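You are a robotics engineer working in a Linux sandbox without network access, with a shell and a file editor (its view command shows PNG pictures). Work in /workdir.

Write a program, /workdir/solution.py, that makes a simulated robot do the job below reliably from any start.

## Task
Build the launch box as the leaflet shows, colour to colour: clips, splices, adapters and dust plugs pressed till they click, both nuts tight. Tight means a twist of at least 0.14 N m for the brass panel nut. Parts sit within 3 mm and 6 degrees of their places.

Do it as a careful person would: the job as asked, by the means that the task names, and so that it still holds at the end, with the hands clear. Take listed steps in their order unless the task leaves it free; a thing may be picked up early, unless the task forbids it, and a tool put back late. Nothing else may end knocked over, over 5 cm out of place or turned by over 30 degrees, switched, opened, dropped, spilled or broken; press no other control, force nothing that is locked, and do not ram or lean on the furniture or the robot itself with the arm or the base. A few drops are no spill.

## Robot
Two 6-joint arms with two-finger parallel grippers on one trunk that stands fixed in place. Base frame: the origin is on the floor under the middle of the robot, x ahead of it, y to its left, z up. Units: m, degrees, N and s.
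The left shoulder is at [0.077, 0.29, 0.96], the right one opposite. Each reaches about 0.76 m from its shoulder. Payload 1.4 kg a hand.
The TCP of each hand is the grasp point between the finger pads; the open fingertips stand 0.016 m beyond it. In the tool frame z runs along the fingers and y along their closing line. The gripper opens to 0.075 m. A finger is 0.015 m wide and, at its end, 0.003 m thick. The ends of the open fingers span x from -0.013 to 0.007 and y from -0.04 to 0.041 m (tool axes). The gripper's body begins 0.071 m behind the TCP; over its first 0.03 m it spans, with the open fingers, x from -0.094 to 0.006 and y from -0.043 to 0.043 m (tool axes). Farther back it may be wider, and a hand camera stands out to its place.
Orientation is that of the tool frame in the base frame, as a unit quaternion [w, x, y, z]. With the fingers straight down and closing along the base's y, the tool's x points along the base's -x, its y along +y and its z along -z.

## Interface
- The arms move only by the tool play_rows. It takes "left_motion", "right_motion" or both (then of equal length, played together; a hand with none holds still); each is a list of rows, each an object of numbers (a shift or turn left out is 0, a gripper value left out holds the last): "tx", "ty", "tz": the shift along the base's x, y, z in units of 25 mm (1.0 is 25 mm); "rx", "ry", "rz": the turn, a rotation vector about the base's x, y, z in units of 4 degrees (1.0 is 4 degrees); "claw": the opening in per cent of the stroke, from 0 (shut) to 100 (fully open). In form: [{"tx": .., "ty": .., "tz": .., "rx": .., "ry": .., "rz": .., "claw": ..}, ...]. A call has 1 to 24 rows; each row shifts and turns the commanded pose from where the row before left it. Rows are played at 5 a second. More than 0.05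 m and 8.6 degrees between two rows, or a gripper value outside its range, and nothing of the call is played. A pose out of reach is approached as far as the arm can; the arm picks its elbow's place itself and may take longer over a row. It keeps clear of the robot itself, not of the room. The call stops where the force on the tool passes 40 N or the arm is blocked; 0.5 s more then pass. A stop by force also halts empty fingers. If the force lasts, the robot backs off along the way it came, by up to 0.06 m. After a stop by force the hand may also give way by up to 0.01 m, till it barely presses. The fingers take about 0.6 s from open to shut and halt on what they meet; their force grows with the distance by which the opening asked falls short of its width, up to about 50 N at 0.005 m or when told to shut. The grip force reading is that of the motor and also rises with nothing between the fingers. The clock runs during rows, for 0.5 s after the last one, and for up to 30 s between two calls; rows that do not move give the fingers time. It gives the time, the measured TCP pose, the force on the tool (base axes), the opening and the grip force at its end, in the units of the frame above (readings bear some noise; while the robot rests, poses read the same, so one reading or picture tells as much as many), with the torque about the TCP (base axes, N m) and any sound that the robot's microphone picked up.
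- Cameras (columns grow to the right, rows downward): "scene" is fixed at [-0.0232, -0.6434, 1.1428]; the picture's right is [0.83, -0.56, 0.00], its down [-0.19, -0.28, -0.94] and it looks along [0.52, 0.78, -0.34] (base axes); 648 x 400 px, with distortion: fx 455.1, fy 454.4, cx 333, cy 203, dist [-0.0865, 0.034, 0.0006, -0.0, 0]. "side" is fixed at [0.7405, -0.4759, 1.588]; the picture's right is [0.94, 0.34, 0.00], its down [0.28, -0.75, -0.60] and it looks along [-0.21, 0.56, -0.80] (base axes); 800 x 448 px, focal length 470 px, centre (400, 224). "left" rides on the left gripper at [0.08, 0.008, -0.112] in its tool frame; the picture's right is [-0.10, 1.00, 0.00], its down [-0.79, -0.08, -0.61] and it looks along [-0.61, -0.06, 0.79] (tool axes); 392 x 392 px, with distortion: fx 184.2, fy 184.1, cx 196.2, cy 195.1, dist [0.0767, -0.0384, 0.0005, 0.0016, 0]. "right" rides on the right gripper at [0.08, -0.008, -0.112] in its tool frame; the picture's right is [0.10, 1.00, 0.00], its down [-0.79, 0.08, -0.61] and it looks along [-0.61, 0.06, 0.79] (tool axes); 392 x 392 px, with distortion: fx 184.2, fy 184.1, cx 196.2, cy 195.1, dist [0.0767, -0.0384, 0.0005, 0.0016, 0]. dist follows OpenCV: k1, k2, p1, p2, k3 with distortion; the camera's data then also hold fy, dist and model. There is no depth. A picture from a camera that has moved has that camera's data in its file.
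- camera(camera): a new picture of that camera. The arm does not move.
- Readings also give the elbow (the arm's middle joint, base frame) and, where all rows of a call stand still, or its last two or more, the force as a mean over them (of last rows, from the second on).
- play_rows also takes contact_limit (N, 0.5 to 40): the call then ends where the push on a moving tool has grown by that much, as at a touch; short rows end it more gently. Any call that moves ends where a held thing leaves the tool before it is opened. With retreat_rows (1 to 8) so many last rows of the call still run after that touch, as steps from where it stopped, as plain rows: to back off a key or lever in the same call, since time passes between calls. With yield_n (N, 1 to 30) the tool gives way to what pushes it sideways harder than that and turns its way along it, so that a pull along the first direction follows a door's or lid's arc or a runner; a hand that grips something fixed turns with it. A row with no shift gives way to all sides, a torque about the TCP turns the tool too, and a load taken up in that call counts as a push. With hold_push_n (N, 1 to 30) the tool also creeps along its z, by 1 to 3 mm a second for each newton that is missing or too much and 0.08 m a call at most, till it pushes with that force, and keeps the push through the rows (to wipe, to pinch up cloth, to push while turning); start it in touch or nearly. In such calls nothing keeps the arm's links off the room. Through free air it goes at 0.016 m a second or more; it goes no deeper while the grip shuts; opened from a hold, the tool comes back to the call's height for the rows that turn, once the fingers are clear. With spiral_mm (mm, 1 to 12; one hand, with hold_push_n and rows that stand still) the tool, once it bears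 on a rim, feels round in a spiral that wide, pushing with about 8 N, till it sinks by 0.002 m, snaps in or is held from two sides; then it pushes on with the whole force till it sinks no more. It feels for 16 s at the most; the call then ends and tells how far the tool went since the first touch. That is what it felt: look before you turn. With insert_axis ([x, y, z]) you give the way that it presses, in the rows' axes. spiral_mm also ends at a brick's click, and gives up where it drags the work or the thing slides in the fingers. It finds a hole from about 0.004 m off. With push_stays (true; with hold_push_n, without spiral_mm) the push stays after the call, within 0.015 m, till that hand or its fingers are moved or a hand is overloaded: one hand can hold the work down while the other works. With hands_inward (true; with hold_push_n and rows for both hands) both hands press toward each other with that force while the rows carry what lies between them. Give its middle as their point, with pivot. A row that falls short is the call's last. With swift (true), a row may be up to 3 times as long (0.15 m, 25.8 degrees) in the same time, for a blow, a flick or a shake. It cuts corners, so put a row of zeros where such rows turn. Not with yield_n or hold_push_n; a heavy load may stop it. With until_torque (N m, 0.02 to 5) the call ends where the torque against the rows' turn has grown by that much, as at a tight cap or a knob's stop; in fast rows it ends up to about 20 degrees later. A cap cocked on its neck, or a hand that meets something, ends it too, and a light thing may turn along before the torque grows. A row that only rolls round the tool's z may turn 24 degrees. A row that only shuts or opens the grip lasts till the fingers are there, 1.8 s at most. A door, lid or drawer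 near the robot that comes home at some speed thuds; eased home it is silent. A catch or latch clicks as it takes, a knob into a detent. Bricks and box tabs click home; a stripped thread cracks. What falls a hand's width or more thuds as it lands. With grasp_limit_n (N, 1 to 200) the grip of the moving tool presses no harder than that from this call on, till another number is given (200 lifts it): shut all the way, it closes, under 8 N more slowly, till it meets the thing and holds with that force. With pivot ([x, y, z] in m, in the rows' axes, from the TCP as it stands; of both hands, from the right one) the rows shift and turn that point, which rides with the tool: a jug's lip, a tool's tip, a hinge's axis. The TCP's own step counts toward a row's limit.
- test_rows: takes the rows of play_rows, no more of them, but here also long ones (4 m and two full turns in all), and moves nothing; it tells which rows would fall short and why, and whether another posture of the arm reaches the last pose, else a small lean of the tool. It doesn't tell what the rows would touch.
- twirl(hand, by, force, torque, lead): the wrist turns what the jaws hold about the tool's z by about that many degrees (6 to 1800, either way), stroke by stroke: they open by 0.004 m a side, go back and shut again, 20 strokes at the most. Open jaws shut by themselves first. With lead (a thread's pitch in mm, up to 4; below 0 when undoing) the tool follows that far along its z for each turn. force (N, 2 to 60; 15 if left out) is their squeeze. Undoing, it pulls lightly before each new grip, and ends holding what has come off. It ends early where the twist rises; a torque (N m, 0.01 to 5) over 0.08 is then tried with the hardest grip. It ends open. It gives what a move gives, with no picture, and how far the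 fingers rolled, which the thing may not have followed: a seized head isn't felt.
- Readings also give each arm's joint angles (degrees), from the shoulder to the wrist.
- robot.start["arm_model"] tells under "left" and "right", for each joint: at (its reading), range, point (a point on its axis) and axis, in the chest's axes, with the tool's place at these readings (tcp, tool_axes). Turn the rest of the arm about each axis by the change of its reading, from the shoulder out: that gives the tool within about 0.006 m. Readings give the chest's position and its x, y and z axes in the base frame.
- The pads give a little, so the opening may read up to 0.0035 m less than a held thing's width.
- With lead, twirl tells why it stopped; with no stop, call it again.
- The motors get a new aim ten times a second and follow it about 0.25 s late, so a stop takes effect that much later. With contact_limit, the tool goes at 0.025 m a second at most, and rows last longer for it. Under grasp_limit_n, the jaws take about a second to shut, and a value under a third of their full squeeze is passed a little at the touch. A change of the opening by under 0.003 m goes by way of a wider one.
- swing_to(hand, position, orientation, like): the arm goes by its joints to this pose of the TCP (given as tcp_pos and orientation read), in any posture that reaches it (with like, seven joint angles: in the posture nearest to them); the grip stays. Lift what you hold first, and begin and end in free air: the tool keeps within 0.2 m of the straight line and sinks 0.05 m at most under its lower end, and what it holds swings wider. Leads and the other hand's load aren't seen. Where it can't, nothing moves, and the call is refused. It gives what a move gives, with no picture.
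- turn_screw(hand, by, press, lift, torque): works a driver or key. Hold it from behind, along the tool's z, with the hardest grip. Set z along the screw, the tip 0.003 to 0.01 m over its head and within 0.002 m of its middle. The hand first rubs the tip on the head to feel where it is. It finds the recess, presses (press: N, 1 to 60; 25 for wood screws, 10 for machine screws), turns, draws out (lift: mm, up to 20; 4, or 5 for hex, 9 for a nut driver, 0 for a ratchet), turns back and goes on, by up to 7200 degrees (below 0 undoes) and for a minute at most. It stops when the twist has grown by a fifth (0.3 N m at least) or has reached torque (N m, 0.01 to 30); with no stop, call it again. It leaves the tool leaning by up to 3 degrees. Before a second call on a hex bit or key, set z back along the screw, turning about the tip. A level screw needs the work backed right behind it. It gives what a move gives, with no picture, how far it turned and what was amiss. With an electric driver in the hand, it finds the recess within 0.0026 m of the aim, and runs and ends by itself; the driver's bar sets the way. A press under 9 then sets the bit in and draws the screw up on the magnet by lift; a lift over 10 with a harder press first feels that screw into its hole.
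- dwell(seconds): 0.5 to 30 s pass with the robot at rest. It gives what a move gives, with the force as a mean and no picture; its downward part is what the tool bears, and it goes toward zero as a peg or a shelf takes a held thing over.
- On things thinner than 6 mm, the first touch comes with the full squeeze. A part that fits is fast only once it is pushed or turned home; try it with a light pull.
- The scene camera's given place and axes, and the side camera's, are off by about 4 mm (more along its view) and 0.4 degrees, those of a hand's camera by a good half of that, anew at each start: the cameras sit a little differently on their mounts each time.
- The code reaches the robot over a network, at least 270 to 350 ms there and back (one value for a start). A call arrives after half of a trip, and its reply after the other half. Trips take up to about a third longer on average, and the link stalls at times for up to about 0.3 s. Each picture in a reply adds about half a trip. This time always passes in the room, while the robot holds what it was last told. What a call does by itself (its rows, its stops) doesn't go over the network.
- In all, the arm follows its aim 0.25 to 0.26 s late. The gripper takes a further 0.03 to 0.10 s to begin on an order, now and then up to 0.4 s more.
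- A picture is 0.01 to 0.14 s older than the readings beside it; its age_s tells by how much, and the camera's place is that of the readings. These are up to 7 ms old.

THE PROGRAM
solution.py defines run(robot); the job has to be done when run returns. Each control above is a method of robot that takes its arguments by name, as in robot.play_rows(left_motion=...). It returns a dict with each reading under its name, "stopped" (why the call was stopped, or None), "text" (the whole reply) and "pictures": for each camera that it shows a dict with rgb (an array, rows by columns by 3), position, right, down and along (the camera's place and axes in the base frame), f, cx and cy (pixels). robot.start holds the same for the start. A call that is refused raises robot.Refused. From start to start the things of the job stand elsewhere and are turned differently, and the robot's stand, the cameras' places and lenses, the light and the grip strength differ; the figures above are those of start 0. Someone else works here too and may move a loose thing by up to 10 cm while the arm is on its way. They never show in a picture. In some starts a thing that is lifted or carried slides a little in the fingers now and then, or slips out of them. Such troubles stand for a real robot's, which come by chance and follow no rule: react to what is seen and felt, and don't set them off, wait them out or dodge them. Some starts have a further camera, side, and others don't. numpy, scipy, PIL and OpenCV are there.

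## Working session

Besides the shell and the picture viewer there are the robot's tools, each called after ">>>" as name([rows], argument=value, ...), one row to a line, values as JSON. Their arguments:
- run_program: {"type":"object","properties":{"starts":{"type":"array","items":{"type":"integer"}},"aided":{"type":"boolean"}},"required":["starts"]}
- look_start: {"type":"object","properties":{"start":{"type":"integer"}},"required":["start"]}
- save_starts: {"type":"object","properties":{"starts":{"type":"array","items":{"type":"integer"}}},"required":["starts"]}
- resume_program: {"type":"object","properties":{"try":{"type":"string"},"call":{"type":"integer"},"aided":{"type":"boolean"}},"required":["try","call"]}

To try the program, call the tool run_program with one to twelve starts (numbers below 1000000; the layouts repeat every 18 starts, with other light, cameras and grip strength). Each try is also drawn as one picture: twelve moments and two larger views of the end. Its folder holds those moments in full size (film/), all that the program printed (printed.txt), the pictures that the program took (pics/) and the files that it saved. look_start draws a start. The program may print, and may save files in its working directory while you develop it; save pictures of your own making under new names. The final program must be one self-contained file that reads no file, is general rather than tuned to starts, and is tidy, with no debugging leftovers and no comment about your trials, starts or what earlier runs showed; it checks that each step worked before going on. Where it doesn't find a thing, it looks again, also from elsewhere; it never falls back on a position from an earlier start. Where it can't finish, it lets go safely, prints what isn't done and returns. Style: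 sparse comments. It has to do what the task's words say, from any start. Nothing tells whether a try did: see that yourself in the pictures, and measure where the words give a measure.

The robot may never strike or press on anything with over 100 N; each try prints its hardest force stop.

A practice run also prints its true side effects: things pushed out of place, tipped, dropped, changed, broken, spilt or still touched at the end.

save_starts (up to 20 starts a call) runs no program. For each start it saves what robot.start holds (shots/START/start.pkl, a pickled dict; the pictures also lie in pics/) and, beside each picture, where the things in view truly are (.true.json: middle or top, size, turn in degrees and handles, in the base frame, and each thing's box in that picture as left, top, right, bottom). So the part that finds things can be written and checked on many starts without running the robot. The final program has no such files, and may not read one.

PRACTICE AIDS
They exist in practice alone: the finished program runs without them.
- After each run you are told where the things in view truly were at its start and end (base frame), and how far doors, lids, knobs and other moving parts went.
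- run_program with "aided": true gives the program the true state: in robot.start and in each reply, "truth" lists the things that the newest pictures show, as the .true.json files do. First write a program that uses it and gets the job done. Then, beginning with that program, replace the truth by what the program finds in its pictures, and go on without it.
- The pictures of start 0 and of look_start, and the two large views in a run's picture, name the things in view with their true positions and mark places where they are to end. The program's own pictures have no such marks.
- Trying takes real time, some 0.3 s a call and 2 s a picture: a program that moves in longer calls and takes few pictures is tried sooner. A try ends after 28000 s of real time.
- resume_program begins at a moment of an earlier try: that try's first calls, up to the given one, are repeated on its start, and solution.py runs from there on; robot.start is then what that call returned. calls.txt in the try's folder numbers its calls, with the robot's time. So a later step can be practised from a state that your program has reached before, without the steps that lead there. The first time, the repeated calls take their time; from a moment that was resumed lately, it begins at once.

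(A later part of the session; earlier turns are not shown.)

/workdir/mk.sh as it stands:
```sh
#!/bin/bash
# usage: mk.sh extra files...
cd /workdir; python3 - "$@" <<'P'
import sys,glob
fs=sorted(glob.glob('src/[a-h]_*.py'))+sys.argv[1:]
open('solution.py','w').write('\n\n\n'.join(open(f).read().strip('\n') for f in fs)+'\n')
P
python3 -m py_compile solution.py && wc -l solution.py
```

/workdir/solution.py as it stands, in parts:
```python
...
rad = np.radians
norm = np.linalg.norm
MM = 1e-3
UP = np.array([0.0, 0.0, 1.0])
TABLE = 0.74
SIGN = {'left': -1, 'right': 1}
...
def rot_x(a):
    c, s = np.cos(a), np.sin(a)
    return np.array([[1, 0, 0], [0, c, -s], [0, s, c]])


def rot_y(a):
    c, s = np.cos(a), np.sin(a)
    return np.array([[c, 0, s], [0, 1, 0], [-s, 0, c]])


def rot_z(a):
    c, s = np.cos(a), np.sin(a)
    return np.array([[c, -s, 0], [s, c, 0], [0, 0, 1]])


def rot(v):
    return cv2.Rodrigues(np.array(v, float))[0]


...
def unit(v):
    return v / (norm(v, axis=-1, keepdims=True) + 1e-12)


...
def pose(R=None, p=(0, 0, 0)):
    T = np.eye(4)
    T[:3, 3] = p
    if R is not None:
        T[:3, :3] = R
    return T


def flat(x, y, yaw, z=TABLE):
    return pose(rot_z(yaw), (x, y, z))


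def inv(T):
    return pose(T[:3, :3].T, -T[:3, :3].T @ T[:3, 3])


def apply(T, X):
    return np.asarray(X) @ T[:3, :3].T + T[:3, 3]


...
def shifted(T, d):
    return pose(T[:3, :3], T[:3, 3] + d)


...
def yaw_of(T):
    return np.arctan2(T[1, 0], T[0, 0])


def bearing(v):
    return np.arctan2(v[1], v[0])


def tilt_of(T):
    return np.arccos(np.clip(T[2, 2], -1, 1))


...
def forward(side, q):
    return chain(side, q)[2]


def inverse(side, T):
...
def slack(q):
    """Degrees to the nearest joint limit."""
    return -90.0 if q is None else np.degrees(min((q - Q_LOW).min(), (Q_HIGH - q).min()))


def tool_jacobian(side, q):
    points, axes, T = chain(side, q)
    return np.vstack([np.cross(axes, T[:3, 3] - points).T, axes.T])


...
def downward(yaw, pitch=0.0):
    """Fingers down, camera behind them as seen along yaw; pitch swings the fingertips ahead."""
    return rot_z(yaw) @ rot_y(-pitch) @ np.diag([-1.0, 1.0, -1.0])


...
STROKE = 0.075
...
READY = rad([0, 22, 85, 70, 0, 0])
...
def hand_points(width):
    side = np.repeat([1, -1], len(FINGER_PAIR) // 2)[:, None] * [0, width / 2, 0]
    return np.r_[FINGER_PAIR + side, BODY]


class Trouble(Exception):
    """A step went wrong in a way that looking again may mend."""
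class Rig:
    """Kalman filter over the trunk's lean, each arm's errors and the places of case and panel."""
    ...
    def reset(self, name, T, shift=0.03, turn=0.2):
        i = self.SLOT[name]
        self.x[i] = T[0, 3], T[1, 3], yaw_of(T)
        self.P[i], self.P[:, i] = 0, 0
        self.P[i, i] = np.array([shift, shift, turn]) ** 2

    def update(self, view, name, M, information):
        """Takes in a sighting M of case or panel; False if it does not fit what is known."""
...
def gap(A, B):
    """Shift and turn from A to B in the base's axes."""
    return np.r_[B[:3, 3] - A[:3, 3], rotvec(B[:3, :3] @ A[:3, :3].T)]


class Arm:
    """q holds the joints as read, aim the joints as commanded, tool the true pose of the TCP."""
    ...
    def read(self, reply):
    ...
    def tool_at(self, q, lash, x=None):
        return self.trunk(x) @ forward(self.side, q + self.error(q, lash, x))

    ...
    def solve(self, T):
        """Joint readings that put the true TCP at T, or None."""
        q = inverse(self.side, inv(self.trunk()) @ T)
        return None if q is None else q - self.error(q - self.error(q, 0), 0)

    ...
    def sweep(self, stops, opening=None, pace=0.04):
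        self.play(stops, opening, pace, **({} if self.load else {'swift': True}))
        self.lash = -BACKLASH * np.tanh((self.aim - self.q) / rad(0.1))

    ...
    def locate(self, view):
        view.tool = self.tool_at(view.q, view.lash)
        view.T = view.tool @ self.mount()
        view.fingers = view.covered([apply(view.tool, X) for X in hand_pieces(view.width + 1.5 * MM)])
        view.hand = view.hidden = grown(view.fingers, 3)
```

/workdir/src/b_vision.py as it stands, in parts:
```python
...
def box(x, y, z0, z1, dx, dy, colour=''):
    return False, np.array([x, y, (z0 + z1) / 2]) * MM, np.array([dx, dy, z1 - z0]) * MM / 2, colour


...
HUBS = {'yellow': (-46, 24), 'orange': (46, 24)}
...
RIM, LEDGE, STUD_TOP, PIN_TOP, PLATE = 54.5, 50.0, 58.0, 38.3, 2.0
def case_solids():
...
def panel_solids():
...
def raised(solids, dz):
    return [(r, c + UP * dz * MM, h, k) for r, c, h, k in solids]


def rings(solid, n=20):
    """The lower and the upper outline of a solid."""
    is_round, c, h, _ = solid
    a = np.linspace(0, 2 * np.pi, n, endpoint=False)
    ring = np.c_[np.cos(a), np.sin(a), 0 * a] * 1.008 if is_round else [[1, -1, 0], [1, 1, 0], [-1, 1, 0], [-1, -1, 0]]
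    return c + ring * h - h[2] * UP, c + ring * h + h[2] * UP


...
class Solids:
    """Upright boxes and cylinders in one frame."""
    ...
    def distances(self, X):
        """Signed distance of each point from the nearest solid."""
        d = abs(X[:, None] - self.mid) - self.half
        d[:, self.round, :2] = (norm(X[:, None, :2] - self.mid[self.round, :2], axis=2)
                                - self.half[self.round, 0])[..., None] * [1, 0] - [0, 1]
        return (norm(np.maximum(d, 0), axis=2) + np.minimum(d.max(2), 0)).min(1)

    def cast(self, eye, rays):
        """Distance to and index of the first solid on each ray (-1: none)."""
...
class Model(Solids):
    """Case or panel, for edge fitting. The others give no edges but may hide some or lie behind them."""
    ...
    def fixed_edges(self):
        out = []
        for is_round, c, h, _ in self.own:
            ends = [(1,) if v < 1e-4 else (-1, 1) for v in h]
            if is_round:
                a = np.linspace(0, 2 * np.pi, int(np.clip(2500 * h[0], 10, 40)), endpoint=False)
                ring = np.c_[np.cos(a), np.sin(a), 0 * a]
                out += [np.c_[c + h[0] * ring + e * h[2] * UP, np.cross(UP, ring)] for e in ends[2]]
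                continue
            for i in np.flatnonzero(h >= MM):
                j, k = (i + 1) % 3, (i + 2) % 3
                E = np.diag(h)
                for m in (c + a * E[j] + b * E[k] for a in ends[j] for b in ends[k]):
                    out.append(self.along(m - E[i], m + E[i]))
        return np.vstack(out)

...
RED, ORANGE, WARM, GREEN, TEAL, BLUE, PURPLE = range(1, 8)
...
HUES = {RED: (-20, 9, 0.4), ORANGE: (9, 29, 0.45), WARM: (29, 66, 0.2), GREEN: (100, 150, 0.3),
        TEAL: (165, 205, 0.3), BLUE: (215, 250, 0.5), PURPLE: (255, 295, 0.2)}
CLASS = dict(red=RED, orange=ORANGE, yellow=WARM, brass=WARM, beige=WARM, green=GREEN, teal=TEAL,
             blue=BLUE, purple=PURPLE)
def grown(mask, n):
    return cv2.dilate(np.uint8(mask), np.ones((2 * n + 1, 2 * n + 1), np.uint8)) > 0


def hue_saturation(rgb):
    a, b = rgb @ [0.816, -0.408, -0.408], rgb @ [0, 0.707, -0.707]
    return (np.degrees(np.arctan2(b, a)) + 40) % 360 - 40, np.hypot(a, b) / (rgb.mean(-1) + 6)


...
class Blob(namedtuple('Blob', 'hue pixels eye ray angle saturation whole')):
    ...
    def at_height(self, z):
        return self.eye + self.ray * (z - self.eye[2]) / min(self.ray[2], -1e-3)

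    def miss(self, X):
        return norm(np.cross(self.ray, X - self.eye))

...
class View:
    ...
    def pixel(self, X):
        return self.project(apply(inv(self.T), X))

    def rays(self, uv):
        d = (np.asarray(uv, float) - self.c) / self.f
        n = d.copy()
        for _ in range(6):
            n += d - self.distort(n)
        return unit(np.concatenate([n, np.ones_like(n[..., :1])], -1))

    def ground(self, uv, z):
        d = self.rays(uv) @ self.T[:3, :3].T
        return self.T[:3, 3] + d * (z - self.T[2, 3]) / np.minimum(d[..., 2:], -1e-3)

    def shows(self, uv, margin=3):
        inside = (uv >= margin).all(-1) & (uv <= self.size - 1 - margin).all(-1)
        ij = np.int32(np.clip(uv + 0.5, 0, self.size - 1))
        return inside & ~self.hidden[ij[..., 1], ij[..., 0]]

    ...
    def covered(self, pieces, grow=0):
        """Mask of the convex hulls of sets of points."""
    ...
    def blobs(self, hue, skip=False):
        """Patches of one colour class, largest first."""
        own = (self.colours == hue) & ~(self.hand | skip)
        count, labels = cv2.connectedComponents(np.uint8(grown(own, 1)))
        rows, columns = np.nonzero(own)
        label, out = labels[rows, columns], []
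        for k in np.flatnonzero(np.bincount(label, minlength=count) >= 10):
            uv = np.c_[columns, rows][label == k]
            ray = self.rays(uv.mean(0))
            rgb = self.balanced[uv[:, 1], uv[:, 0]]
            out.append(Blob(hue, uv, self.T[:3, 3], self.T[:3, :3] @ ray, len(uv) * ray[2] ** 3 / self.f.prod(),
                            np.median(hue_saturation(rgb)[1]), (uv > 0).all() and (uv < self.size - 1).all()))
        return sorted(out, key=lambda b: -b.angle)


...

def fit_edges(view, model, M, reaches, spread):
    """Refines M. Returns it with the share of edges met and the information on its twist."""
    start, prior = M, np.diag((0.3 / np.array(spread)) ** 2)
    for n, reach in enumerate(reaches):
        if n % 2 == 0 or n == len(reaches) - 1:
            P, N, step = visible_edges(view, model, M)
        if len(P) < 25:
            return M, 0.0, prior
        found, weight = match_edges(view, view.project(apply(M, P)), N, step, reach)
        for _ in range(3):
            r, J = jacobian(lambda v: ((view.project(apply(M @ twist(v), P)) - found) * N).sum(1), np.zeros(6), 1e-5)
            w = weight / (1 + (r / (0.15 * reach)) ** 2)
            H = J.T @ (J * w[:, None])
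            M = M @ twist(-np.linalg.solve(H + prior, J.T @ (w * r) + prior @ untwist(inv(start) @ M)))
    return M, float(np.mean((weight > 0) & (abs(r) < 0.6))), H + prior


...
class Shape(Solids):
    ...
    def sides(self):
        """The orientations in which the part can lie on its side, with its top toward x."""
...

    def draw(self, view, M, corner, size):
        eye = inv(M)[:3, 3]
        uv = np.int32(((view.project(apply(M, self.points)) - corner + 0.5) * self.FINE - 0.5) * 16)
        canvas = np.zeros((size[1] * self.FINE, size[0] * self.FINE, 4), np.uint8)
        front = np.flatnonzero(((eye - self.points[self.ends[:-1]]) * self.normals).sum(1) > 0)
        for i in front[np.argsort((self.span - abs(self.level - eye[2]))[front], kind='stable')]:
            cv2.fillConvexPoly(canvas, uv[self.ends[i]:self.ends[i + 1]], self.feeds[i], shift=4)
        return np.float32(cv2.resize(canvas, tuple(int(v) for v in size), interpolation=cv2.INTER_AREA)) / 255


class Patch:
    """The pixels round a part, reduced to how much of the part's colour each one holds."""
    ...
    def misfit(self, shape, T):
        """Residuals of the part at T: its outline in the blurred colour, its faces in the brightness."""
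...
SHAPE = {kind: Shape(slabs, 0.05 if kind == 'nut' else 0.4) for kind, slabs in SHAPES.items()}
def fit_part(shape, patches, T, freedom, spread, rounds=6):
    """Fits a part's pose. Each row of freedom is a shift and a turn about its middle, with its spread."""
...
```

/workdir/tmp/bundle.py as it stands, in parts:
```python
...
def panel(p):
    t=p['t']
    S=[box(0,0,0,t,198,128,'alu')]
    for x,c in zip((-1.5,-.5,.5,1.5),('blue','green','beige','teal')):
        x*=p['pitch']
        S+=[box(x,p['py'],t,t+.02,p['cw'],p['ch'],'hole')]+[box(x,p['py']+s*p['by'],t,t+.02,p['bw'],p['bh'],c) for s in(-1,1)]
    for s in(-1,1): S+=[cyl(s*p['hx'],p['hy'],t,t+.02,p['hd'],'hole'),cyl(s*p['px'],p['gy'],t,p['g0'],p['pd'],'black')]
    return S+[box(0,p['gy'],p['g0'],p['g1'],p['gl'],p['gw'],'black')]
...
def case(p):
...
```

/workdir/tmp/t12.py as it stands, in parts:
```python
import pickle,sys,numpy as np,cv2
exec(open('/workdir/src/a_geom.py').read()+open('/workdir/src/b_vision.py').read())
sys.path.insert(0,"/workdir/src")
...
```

```bash
cd /workdir; python3 - <<'E'
s=open('src/b_vision.py').read()
a=s.index("        out = []\n        for axis in range(1 if self.lathed"); b=s.index("    def draw(self")
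s=s[:a]+'''        out, a = [], rad(np.arange(50, 131))
        for axis in range(1 if self.lathed else 2):
            height = ((self.hull - self.middle)[:, [axis, 2]] @ [np.sin(a), -np.cos(a)]).max(0)
            out += [rot_y(a[i]) @ rot_z(-axis * np.pi / 2) for i in range(12, 69) if height[i - 12:i + 13].argmin() == 12]
        return out

'''+s[b:]
s=s.replace("def fit_edges(view, model, M, reaches, spread):","def fit_edges(view, model, M, reaches, spread, least):").replace("float(np.mean((weight > 0) & (abs(r) < 0.6)))","np.sum((weight > 0) & (abs(r) < 0.6)) / max(len(r), least)")
s=s.replace("""            ray = self.rays(uv.mean(0))
            rgb = self.balanced[uv[:, 1], uv[:, 0]]
""","""            ray, at = self.rays(uv.mean(0)), tuple(uv.T[::-1])
            whole = (uv > 0).all() and (uv < self.size - 1).all() and not beside_hand[at].any()
""").replace("np.median(hue_saturation(rgb)[1]), (uv > 0).all() and (uv < self.size - 1).all()))","np.median(hue_saturation(self.balanced[at])[1]), whole))").replace("label, out = labels[rows, columns], []","label, beside_hand, out = labels[rows, columns], grown(self.hand, 1), []")
a=s.index("    def ground(self, uv, z):"); b=s.index("    def shows(self")
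s=s[:a]+s[b:]
open('src/b_vision.py','w').write(s)
E
cat > src/d_world.py <<'E'
# ---------------------------------------------------------------- what stands where

FREE = np.eye(6)
CASE, PANEL = Model(case_solids()), Model(panel_solids())
SHUT_CASE = Model(case_solids(), raised(panel_solids(), LEDGE))
SEATED_PANEL = Model(panel_solids(), raised(case_solids(), -LEDGE))
FORM = dict(SHAPE, case=CASE, panel=PANEL)
KINDS = {RED: ['clip'], ORANGE: ['spool'], PURPLE: ['splice'], WARM: ['spool', 'nut', 'adapter', 'plug'],
         GREEN: ['adapter', 'plug'], TEAL: ['adapter', 'plug'], BLUE: ['adapter', 'plug']}
AREA = dict(spool=2500e-6, clip=560e-6, splice=300e-6, nut=420e-6, adapter=430e-6, plug=230e-6)
CELL = 0.005
CELLS = np.stack(np.meshgrid(np.arange(0.24, 0.86, CELL), np.arange(-0.52, 0.78, CELL), TABLE), -1)[:, :, 0]


class Thing:
    """A part, the case, the panel or a fixture. Once fitted, its pose is kept in the frame of what it is on."""

    def __init__(self, kind, hue=None, T=None, form=None):
        self.kind, self.hue, self.local, self.own_form = kind, hue, T, form
        self.on = None
        self.blobs, self.misses = [], []
        self.known = False

    @property
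    def form(self):
        return self.own_form or FORM[self.kind]

    @property
    def T(self):
        return self.local if self.on is None else self.on.T @ self.local

    @property
    def centre(self):
        return apply(self.T, self.form.middle)

    @property
    def hull(self):
        return apply(self.T, self.form.hull)

    @property
    def level(self):
        """Upright on the bare table."""
        return tilt_of(self.T) < rad(6) and self.T[2, 3] < TABLE + 3 * MM

    def put(self, T):
        if self.on is None:
            self.local = T
        else:
            self.on.put(T @ inv(self.local))

    def doubt(self, kind):
        """How unlike that kind the part's blobs are."""
        if self.known:
            return 0.0 if kind == self.kind else np.inf
        area = np.median([b.area(self.centre) for b in self.blobs])
        saturation = np.median([b.saturation for b in self.blobs])
        tint = self.hue == WARM and kind != 'spool' and (saturation > 0.48) != (kind == 'nut')
        return 3 * abs(np.log(area / AREA[kind])) + tint + 1 / len(self.blobs)

    def sighted(self, blob, height):
        self.blobs.append(blob)
        self.local = pose(p=triangulate(self.blobs, height) - self.form.middle)
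        centre, self.kind = self.centre, min(KINDS[self.hue], key=self.doubt)
        self.local = pose(p=centre - self.form.middle)


def triangulate(blobs, height, weight=0.03):
    across = [np.eye(3) - np.outer(b.ray, b.ray) for b in blobs]
    return np.linalg.solve(sum(across) + weight * np.outer(UP, UP),
                           sum(A @ b.eye for A, b in zip(across, blobs)) + weight * height * UP)


def rests(kind):
    """The orientations in which a part can come to rest, each with the turns to try and a handicap."""
    shape, half, full = SHAPE[kind], rad(np.arange(0, 180, 22.5)), rad(np.arange(0, 360, 22.5))
    turns = [0.0] if shape.lathed else half
    out = [(np.eye(3), turns, 1.0)] + [(R, full, 1.25) for R in shape.sides()]
    return out + [(rot_x(np.pi), turns, 1.35)] * (kind in ('nut', 'clip', 'splice'))


class Bench:
    """All that is known of the table top."""

    def __init__(self):
        self.case, self.panel = Thing('case'), Thing('panel')
        self.parts, self.fixtures, self.strays = [], [], []
        self.off_table = np.zeros((0, 3))

    @property
    def frames(self):
        return [t for t in (self.case, self.panel) if t.local is not None]

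    @property
    def things(self):
        return self.frames + self.parts + self.fixtures

    @property
    def shut(self):
        return self.panel.on is not None

    def model(self, frame):
        return frame.form if not self.shut else SHUT_CASE if frame is self.case else SEATED_PANEL

    def on_show(self):
        return [p for p in self.parts if p.on and (not self.shut or p.kind in ('nut', 'adapter', 'plug'))]

    @staticmethod
    def clearance(X, things, cap=0.02):
        for thing in things:
            near = X[norm(X - thing.centre, axis=1) < thing.form.radius + cap]
            if len(near):
                cap = min(cap, thing.form.distances(apply(inv(thing.T), near)).min())
        return cap

    def first_hit(self, eye, rays):
        """How far each ray goes before it meets case or panel."""
        return np.min([np.full(len(rays), np.inf)] + [
            f.form.cast(apply(inv(f.T), eye), rays @ f.T[:3, :3])[0] for f in self.frames], axis=0)

    def in_plain_sight(self, eye, centre, radius):
        X = centre + radius * np.array([[0, 0, 0], [1, 0, 0], [-1, 0, 0], [0, 1, 0], [0, -1, 0]])
        return (self.first_hit(eye, unit(X - eye)) > norm(X - eye, axis=1) - radius).all()

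    # ------------------------------------------------------------ case and panel

    def mask(self, view, frame):
        """Hides from edge fits what the frame's model leaves out."""
        load = view.arm.load
        pieces = [p.hull for p in self.on_show()]
        if load and load.thing is not frame:
            pieces += [apply(view.tool @ load.grip, np.vstack(rings(s))) for s in load.thing.form.solids]
        view.hidden = view.hand | view.covered(pieces, 3)

    def marks(self, frame):
        if frame is self.panel:
            return [(CLASS[k], c) for _, c, _, k in PANEL.paint]
        wound = {p.hue for p in self.parts if p.on and p.kind == 'spool'}
        return [(CLASS[k], np.array([x, y, 30 if CLASS[k] in wound else 9]) * MM) for k, (x, y) in HUBS.items()]

    def guesses(self, view, frame):
        """Poses of the frame that put its coloured marks on blobs."""
        marks, z = self.marks(frame), TABLE if frame.on is None else frame.T[2, 3]
        blobs = {hue: view.blobs(hue)[:6] for hue, _ in marks}
        out = []
        for (hue_a, a), (hue_b, b) in itertools.combinations(marks, 2):
            for A, B in itertools.product(blobs[hue_a], blobs[hue_b] * (norm(b - a) > 0.07)):
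                A, B = A.at_height(z + a[2]), B.at_height(z + b[2])
                if abs(norm((B - A)[:2]) / norm((b - a)[:2]) - 1) < 0.16:
                    R = rot_z(bearing(B - A) - bearing(b - a))
                    T = pose(R, (A + B) / 2 - R @ (a + b) / 2)
                    uv = np.int32(np.clip(view.pixel(apply(T, [c for _, c in marks])) + 0.5, 0, view.size - 1))
                    hits = np.mean(view.colours[uv[:, 1], uv[:, 0]] == [hue for hue, _ in marks])
                    if hits >= 0.5 or frame is self.case:
                        out.append((hits, T))
        return [T for _, T in sorted(out, key=lambda o: -o[0])[:4]]

    def spot(self, view, frame, spread, least=130, search=True):
        """The frame's pose in the camera's frame and the information on it, or None."""
        model, camera = self.model(frame), inv(view.T)
        self.mask(view, frame)
        fits = [(None, 0.0, None)]
        if frame.local is not None:
            fits.append(fit_edges(view, model, camera @ frame.T, (6, 4, 2.5, 2), spread, least))
        if search and fits[-1][1] < 0.7 and not (self.shut and frame is self.case):
            for T, turn in itertools.product(self.guesses(view, frame), rad([0, -7, 7])):
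                if fits[-1][1] < 0.7:
                    fits.append(fit_edges(view, model, camera @ T @ pose(rot_z(turn)), (9, 6, 4, 2.5, 2),
                                          np.maximum(spread, [0.02, 0.02, 0, 0, 0, 0.1]), max(least, 130)))
        M, score, information = max(fits, key=lambda f: f[1])
        view.score = score
        return (M, information) if score > 0.58 else None

    def track(self, view, frame, **options):
        """Updates where the frame stands; returns its pose as this view has it, or None."""
        found = self.spot(view, frame, [5 * MM, 5 * MM, 1.5 * MM, rad(0.4), rad(0.4), rad(2)], **options)
        if found is None:
            return None
        T = view.T @ found[0]
        frame.put(flat(T[0, 3], T[1, 3], yaw_of(T), TABLE if frame.on is None else frame.T[2, 3]))
        return T

    def calibrate(self, view):
        """Feeds the view's sightings of case and panel to the rig; returns how many were taken."""
        rig, taken = view.arm.rig, 0
        for frame in (self.case, self.panel)[:1 if self.shut else 2]:
            view.arm.locate(view)
            found = self.spot(view, frame, [0.02] * 3 + [0.08] * 3)
            if found is None:
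                continue
            T = view.T @ found[0]
            fits = frame.local is not None and rig.update(view, frame.kind, *found)
            if not fits and (frame.local is None or view.score > 0.7 and norm(gap(frame.T, T)[:2]) > 0.015):
                rig.reset(frame.kind, T)
                fits = rig.update(view, frame.kind, *found)
            if fits:
                frame.put(rig.place(frame.kind))
                taken += 1
        view.arm.locate(view)
        return taken

    # ------------------------------------------------------------ the table

    def chart(self, views):
        """Finds the table's extent and the white things on it: trays and the leaflet."""
        seen, grey, white = np.zeros((3,) + CELLS.shape[:2])
        for view in views:
            uv = view.pixel(CELLS)
            view.hidden = view.hand | view.covered([t.hull for t in self.frames], 3)
            shown = view.shows(uv) & (norm(CELLS - view.T[:3, 3], axis=-1) < 0.45)
            shown &= (CELLS - view.T[:3, 3]) @ view.T[:3, 2] > 0.05
            uv = np.int32(uv[shown] + 0.5)
            rgb = cv2.blur(view.balanced, (3, 3))[uv[:, 1], uv[:, 0]]
            light, saturation = rgb.mean(1), hue_saturation(rgb)[1]
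            light /= np.percentile(light[saturation < 0.2], 35)
            seen[shown] += 1
            grey[shown] += (saturation < 0.13) & (light < 1.5)
            white[shown] += (saturation < 0.25) & (light > 1.5)
        self.maps = seen, grey, white
        self.fixtures = []
        white = cv2.morphologyEx(np.uint8(white > 0.5 * seen), cv2.MORPH_CLOSE, np.ones((3, 3), np.uint8))
        for outline in cv2.findContours(white, cv2.RETR_EXTERNAL, cv2.CHAIN_APPROX_NONE)[0]:
            X = CELLS[outline[:, 0, 1], outline[:, 0, 0], :2]
            if cv2.contourArea(outline) * CELL ** 2 > 0.002:
                (x, y), (dx, dy), turn = cv2.minAreaRect(np.float32(X / MM))
                kind, height = ('leaflet', 50) if X[:, 0].max() > 0.8 else ('tray', 7)
                form = Solids([box(0, 0, 0, height, dx + 5, dy + 5)])
                self.fixtures.append(Thing(kind, T=flat(x * MM, y * MM, rad(turn)), form=form))
        bare = cv2.morphologyEx(np.uint8(grey > 0.5 * seen), cv2.MORPH_OPEN, np.ones((7, 7), np.uint8))
        outlines = cv2.findContours(bare, cv2.RETR_EXTERNAL, cv2.CHAIN_APPROX_SIMPLE)[0]
        top = cv2.fillConvexPoly(np.zeros_like(bare), cv2.convexHull(max(outlines, key=cv2.contourArea)), 1)
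        self.off_table = CELLS[::3, ::3][(top[::3, ::3] == 0) | (CELLS[::3, ::3, 0] < 0.31)]

    # ------------------------------------------------------------ small parts

    def paint(self, view, hue, but=None):
        """Where this colour shows without there being a loose part."""
        pieces = [p.hull for p in self.on_show() if p.hue == hue and p is not but]
        for frame in [self.panel] if self.shut else self.frames:
            pieces += [apply(frame.T, np.vstack(rings(s))) for s in frame.form.paint if CLASS[s[3]] == hue]
        if self.shut and hue == WARM:
            pieces.append(apply(self.case.T, np.vstack(rings(CASE.paint[0]))))
        load = view.arm.load
        if load and load.thing is not but:
            pieces.append(apply(view.tool @ load.grip, load.thing.form.hull))
        return view.covered(pieces, 4)

    def height_for(self, blob):
        """The likely height of a blob's middle."""
        on_panel = self.shut and (abs(apply(inv(self.case.T), blob.at_height(TABLE + 0.06))[:2]) < CASE.size[:2] / 2).all()
        return TABLE + (0.06 if on_panel else 0.01)

    def notice(self, view):
        """Adds the loose parts that the view shows and forgets those that it shows to be gone."""
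        eye = view.T[:3, 3]
        ignored = view.covered([t.hull for t in self.fixtures if t.kind == 'leaflet'])
        for hue in HUES:
            loose, met = [p for p in self.parts if p.hue == hue and not p.on], []
            paint = self.paint(view, hue)
            for blob in view.blobs(hue, paint):
                part = min(loose, key=lambda p: blob.miss(p.centre) - p.form.radius, default=None)
                if part is None or blob.miss(part.centre) > part.form.radius + 7 * MM:
                    X = blob.at_height(self.height_for(blob))
                    plausible = (blob.whole and 0.27 < X[0] < 0.82 and -0.52 < X[1] < 0.76 and norm(X - eye) < 0.42
                                 and 90e-6 < blob.area(X) < 5000e-6 and not ignored[tuple(blob.pixels.T[::-1])].all()
                                 and not any(k == hue and blob.miss(Y) < 0.012 for k, Y in self.strays))
                    if not plausible:
                        continue
                    part = Thing(KINDS[hue][0], hue)
                    loose.append(part)
                    self.parts.append(part)
                if part not in met and not part.known and blob.whole:
                    part.sighted(blob, self.height_for(blob))
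                met.append(part)
            for part in loose:
                if part not in met and self.surely_gone(view, part, paint):
                    self.parts.remove(part)

    def surely_gone(self, view, part, paint):
        eye, place = view.T[:3, 3], view.covered([part.hull], 2)
        load = view.arm.load
        held = load and view.covered([apply(view.tool @ load.grip, load.thing.form.hull)], 3)[place].any()
        return (norm(part.centre - eye) < 0.34 and view.shows(view.pixel(part.hull), 6).all() and place.any()
                and not held and not (view.hand | paint | (view.colours > 0))[place].any()
                and self.in_plain_sight(eye, part.centre, 6 * MM))

    def blob_of(self, view, part):
        near = [b for b in view.blobs(part.hue, self.paint(view, part.hue, part))
                if b.miss(part.centre) < part.form.radius + 7 * MM]
        return max(near, key=lambda b: b.angle * np.exp(-(b.miss(part.centre) / part.form.radius) ** 2), default=None)

    def patch(self, view, part, centre, radius):
        eye, screened = view.T[:3, 3], view.fingers.copy()
        if not self.in_plain_sight(eye, centre, radius):
            v, u = np.nonzero(view.covered([centre + radius * np.r_[np.eye(3), -np.eye(3)] * 1.8]))
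            near = self.first_hit(eye, view.rays(np.c_[u, v]) @ view.T[:3, :3].T) < norm(centre - eye) - radius
            screened[v[near], u[near]] = True
        others = [p.hull for p in self.parts if p.hue == part.hue and not p.on and p is not part]
        return Patch(view, part.hue, centre, radius, screened, self.paint(view, part.hue, part) | view.covered(others, 3))

    def identify(self, part, views):
        """Finds a part's kind and pose from two views; False if they show no such part."""
        blobs = [self.blob_of(view, part) for view in views]
        if None in blobs:
            return False
        X = triangulate(blobs, part.centre[2], 0.003)
        if max(b.miss(X) for b in blobs) > 5 * MM:
            return False
        big = np.mean([b.area(X) for b in blobs]) > 1000e-6
        kinds = [k for k in KINDS[part.hue] if (k == 'spool') == big] or KINDS[part.hue]
        radius = max(SHAPE[k].radius for k in kinds) + 3 * MM
        patches = [self.patch(view, part, X, radius) for view in views]
        fits = []
        for kind in kinds:
            shape = SHAPE[kind]
            brass = part.hue == WARM and not big and (np.mean([b.saturation for b in blobs]) > 0.48) != (kind == 'nut')
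            for R, turns, handicap in rests(kind):
                middle = X - UP * (0.01 * big)
                trials = [pose(rot_z(a) @ R, middle - rot_z(a) @ R @ shape.middle) for a in turns]
                T = min(trials, key=lambda T: sum(np.sum(p.misfit(shape, T) ** 2) for p in patches))
                T, cost = fit_part(shape, patches, T, FREE[[0, 1, 2, 5]], [0.01, 0.01, 0.01, 0.5], 4)
                fits.append((cost * handicap * (1 + 0.5 * brass), kind, T))
        cost, kind, T = min(fits, key=lambda f: f[0])
        self.fits = fits
        lift = apply(T, SHAPE[kind].hull)[:, 2].min() - TABLE
        if lift > 3.5 * MM:
            leaning, less = fit_part(SHAPE[kind], patches, T, FREE, [0.01] * 3 + [0.5] * 3, 8)
            if less < 0.7 * cost:
                T, cost = leaning, less
        else:
            T = shifted(T, -UP * lift)
        part.kind, part.local, part.known, part.cost = kind, T, True, cost
        return True
E
cat > src/e_plan.py <<'E'
# ---------------------------------------------------------------- where to look from and how to get there

def viewpoints(bench, arm, target, distances=(0.18, 0.22, 0.27)):
    """Poses from which the hand camera sees the target clear of the hand, the best first."""
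    ahead, options = bearing(target - arm.base), []
    for turn, pitch, gaze, distance in itertools.product(rad([0, -45, 45, -90, 90]), rad([-20, -10, 0, 10, 20, 30, 40]),
                                                         rad([2, 16]), distances):
        R = downward(ahead + turn, pitch)
        sight = R @ [-np.sin(gaze), 0, np.cos(gaze)]
        T = pose(R, target - distance * sight - R @ arm.camera[:3, 3])
        q = inverse(arm.side, T)
        if slack(q) > 7 and T[2, 3] > TABLE + 0.06:
            cost = distance / 0.05 + (np.arccos(-sight[2]) / rad(22)) ** 2 + abs(q - arm.q).max() / rad(100)
            options.append((cost, T, sight))
    for _, T, sight in sorted(options, key=lambda o: o[0]):
        if (slack(arm.solve(T)) > 2 and bench.clearance(apply(T, hand_points(STROKE)), bench.things, 0.03) > 0.025
                and bench.in_plain_sight(apply(T, arm.camera[:3, 3]), target, 0.012)):
            yield T, sight


def calibration_poses(arm, target, count, rng):
    """Poses with widely different wrist angles that all show the target."""
    out = []
    for _ in range(20000):
        R = rot(rad(rng.normal(0, 16, 3)) * [1, 1, 0]) @ downward(rng.uniform(-np.pi, np.pi))
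        sight = R @ arm.camera[:3, :3] @ unit(np.array([rng.uniform(-0.5, 0.5), rng.uniform(-0.65, -0.25), 1]))
        T = pose(R, target - rng.uniform(0.22, 0.32) * sight - R @ arm.camera[:3, 3])
        q = inverse(arm.side, T)
        if slack(q) > 10 and R[2, 2] < -0.75 and 0.875 < T[2, 3] < 0.97 and 0.3 < T[0, 3] < 0.62:
            out.append((q[5], T))
            if len(out) == 5 * count:
                break
    return [T for _, T in sorted(out, key=lambda o: o[0] * np.sign(0.01 - arm.q[5]))[2::5]]


def route(bench, arm, goal, opening):
    """Joint vectors that lead to the goal over everything on the table."""
    end = arm.solve(goal)
    if slack(end) < 0:
        raise Trouble('a pose is out of reach')
    X = hand_points(opening)[::3]
    if arm.load:
        X = np.r_[X, apply(arm.load.grip, outline(arm.load.thing))]

    def line(a, b):
        return list(np.linspace(a, b, int(abs((b - a) / rad([5, 6, 8, 8, 10, 20])).max()) + 2))

    def farthest(path):
        return max(apply(arm.tool_at(q, 0), X)[:, 0].max() for q in path)

    path = line(arm.q, end)
    if farthest(path) > max(0.67, farthest([arm.q, end]) + 0.01):
        via = np.r_[(arm.q[0] + end[0]) / 2, rad([40, 90, 50]), (arm.q[4:] + end[4:]) / 2]
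        path = line(arm.q, via) + line(via, end)[1:]
    lifts, spare = [], 0.012 if arm.load and arm.load.weight else 0.0
    for q in path:
        Y = apply(arm.tool_at(q, 0), X)
        floor = np.full(len(Y), TABLE + 0.05)
        if bench.case.local is not None:
            over = (abs(apply(inv(bench.case.T), Y)[:, :2]) < CASE.size[:2] / 2 + 0.035).all(1)
            floor[over] = TABLE + (0.1 if bench.shut else 0.08)
        elif not arm.load:
            floor += 0.06
        lifts.append(max(0.0, (floor + spare - Y[:, 2]).max()))
    stops = []
    for i, q in enumerate(path):
        lift = max(lifts[max(i - 1, 0):i + 2])
        high = inverse(arm.side, shifted(forward(arm.side, q), UP * lift))
        stops.append(high if slack(high) > 1 else q + FREE[1] * lift / tool_jacobian(arm.side, q)[2, 1])
    return stops + [end]


def outline(thing):
    """Points all over a thing's footprint, in its own frame."""
    if thing.kind in SHAPE:
        return thing.form.hull
    x, y = (np.linspace(-s / 2, s / 2, int(s / 0.02) + 2) for s in thing.form.size[:2])
    return np.array(list(itertools.product(x, y, [0.0])))
E
cat > src/g_job.py <<'E'
# ---------------------------------------------------------------- the job

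SURVEY = {'left': [(0.38, 0.1), (0.62, 0.12), (0.62, 0.36), (0.62, 0.58), (0.38, 0.58), (0.38, 0.34)],
          'right': [(0.38, -0.36), (0.62, -0.36), (0.66, -0.17), (0.62, 0.02), (0.38, 0.06), (0.4, -0.16)]}


class Job:
    def __init__(self, robot):
        self.rig, self.bench = Rig(), Bench()
        self.left, self.right = Arm(robot, 'left', self.rig), Arm(robot, 'right', self.rig)
        self.active = None
        self.rng = np.random.default_rng(0)

    # ------------------------------------------------------------ moving about and looking

    def park(self, arm):
        rest = READY - FREE[0] * SIGN[arm.side] * rad(50)
        arm.sweep(route(self.bench, arm, arm.tool_at(rest, 0), STROKE), STROKE)

    def travel(self, arm, goal, opening=None):
        if self.active is not arm:
            self.park(self.left if arm is self.right else self.right)
            self.active = arm
        stops = route(self.bench, arm, goal, max(arm.width, opening or 0))
        arm.sweep([q + (arm.lag - arm.stiction)[:, 0] for q in stops], opening, 0.03 if arm.load else 0.045)

    def look_at(self, arm, target, unlike=None, **options):
        for T, sight in viewpoints(self.bench, arm, target, **options):
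            if unlike is None or sight @ unit(target - unlike.T[:3, 3]) < np.cos(rad(24)):
                self.travel(arm, T, STROKE)
                return arm.look()
        return None

    def nearer_arm(self, X):
        return self.left if norm(X - self.left.base) < max(0.56, norm(X - self.right.base)) else self.right

    def calibrate(self, arm, count):
        views, taken = [], 0
        for _ in range(3):
            for T in calibration_poses(arm, self.bench.case.centre, max(count - taken, 2), self.rng):
                self.travel(arm, T, STROKE)
                views.append(arm.look())
                taken += self.bench.calibrate(views[-1]) > 0
            if taken >= count - 1:
                return views
        raise Trouble(f'the {arm.side} hand does not see the case well')

    def survey(self):
        bench, views = self.bench, []
        for arm, count in ((self.left, 7), (self.right, 6)):
            for x, y in SURVEY[arm.side]:
                view = self.look_at(arm, np.array([x, y, TABLE]), distances=(0.28, 0.32))
                if view:
                    views.append(view)
                    bench.calibrate(view)
            if bench.case.local is None:
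                raise Trouble('the case is not to be seen')
            views += self.calibrate(arm, count)
        for view in views:
            view.arm.locate(view)
        for frame in bench.frames:
            frame.put(self.rig.place(frame.kind))
        bench.chart(views)
        for view in views:
            bench.notice(view)
        for view in views:
            bench.notice(view) if False else None
        self.views = views

    def inspect(self, part):
        arm = self.nearer_arm(part.centre)
        first = self.look_at(arm, part.centre)
        second = self.look_at(arm, part.centre, first)
        return self.bench.identify(part, [first, second])
E
cat > tmp/dev.py <<'E'
# ---- development wrapper
import pickle, time, os, sys, traceback
np.set_printoptions(precision=2, suppress=True, linewidth=200)
deg = np.degrees
LOG = []
def note(r):
    return [l for l in r['text'].split('\n') if not l.startswith(('time:', 'left_', 'right_', 'chest', 'left joints', 'right joints', 'stopped'))]
class Spy:
    def __init__(s, robot): s.r = robot; s.start = robot.start; s.n = 0; s.truth = robot.start.get('truth'); s.tag = ''; s.Refused = robot.Refused; s.t = 0
    def __getattr__(s, name):
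        if name.startswith('_'): raise AttributeError(name)
        def call(**kw):
            r = getattr(s.r, name)(**kw); s.n += 1
            if name == 'camera': s.pic = r['pictures'][kw['camera']]; s.truth = r.get('truth')
            else:
                s.t = r['time']
                if note(r) or r['stopped']: print('  !', s.n, name, r['stopped'], str(note(r))[:150])
            return r
        return call
_look = Arm.look
def look(a):
    v = _look(a); r = a.robot
    if hasattr(r, 'pic'):
        v.index = len(LOG); LOG.append(dict(kind='cam', tag='%s %s' % (r.tag, sys._getframe(1).f_code.co_name), h=a.side, pic=r.pic, truth=r.truth, T=v.T, tool=v.tool, q=v.q, lash=v.lash, width=v.width, n=r.n, t=r.t))
    return v
Arm.look = look
E
cat > tmp/p11.py <<'E'
def run(robot):
    robot = Spy(robot); job = Job(robot); b = job.bench; t0 = time.process_time(); pairs = []
    _spot = Bench.spot
    try:
        job.survey(); print('survey', robot.t, 'cpu', time.process_time() - t0, len(b.parts), 'parts', len(b.fixtures), 'fixtures', 'panel', b.panel.local is not None)
        order = sorted([p for p in b.parts if len(p.blobs) > 1 and p.centre[0] < .78], key=lambda p: p.centre[1])[:20]
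        for p in order:
            arm = job.nearer_arm(p.centre); robot.tag = 'inspect'
            A = job.look_at(arm, p.centre); B = A and job.look_at(arm, p.centre, A)
            pairs.append((p.hue, p.centre, A and A.index, B and B.index))
    finally:
        print('time', robot.t)
        pickle.dump(LOG, open('log.pkl', 'wb'))
        pickle.dump(dict(start=robot.start, rig=(job.rig.x, job.rig.P), pairs=pairs, n=len(getattr(job, 'views', []))), open('state.pkl', 'wb'))
E
./mk.sh tmp/dev.py tmp/p11.py; python3 -c "
from solution import *
for k,s in SHAPE.items(): print(k,[round(np.degrees(tilt_of(pose(R)))) for R in s.sides()])
import pickle,time
class R: start=pickle.load(open('shots/15/start.pkl','rb'))
j=Job(R)
for a in (j.left,j.right):
  for x,y in SURVEY[a.side]:
    t=time.time(); T,s=next(viewpoints(j.bench,a,np.array([x,y,TABLE]),(.28,.32))); print(x,y,T[:3,3],deg(a.solve(T)).round(),s,len(route(j.bench,a,T,.075)),round(time.time()-t,2))
  for c in ((.6,.0),(.5,.21)):
    t=time.time(); P=calibration_poses(a,np.array([*c,.77]),7,j.rng); print(len(P),round(time.time()-t,2),np.array([deg(a.solve(T))[4:] for T in P]).round().tolist())
"
```

```text
1503 solution.py
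spool [90]
clip [90]
splice [90]
nut [68, 90]
adapter [68, 110, 90]
plug [94, 103]
0.38 0.1 [0.45 0.11 0.91] [-23.  49.  51.  80.   0. -36.] [ 0.03  0.01 -1.  ] 16 0.02
0.62 0.12 [0.6  0.12 0.92] [-19.  54.  40.  55.  -0.  -1.] [ 0.5  -0.16 -0.85] 15 0.01
0.62 0.36 [0.6  0.35 0.92] [ 5. 45. 57. 47. -1. -1.] [ 0.53  0.06 -0.85] 11 0.01
0.62 0.58 [0.58 0.55 0.91] [26. 43. 66. 31. -1. -1.] [ 0.6   0.3  -0.74] 9 0.01
0.38 0.58 [0.42 0.52 0.91] [26. 38. 70. 72. -0. 75.] [ 0.02 -0.03 -1.  ] 8 0.01
0.38 0.34 [0.45 0.34 0.91] [ 6. 39. 68. 73. -0. -1.] [ 0.03  0.   -1.  ] 10 0.01
7 0.06 [[-15.0, 96.0], [-23.0, 79.0], [-4.0, 58.0], [-2.0, 41.0], [5.0, -41.0], [3.0, -78.0], [24.0, -95.0]]
7 0.02 [[-11.0, 94.0], [0.0, 65.0], [-9.0, 40.0], [-11.0, 5.0], [-14.0, -29.0], [24.0, -64.0], [26.0, -96.0]]
0.38 -0.36 [ 0.45 -0.37  0.91] [-10.  40.  67.  73.   0.   1.] [ 0.03 -0.01 -1.  ] 14 0.01
0.62 -0.36 [ 0.6  -0.35  0.92] [-5. 45. 57. 47.  1.  1.] [ 0.53 -0.06 -0.85] 13 0.01
0.66 -0.17 [ 0.61 -0.17  0.91] [13. 40. 71. 28.  0.  1.] [ 0.65  0.14 -0.74] 9 0.01
0.62 0.02 [ 0.57 -0.    0.91] [30. 49. 56. 35.  0.  1.] [ 0.58  0.33 -0.74] 8 0.01
0.38 0.06 [0.39 0.07 0.92] [49. 47. 50. 68. 14. 44.] [ 0.37  0.02 -0.93] 7 0.01
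0.4 -0.16 [ 0.47 -0.18  0.91] [13. 46. 57. 78. -0. 36.] [ 0.03 -0.01 -1.  ] 9 0.01
7 0.05 [[20.0, 100.0], [-22.0, 84.0], [6.0, 41.0], [3.0, 7.0], [-7.0, -39.0], [20.0, -75.0], [11.0, -99.0]]
7 0.19 [[-18.0, 101.0], [-11.0, 92.0], [25.0, 82.0], [7.0, 54.0], [-35.0, -50.0], [17.0, -67.0], [-17.0, -95.0]]
```

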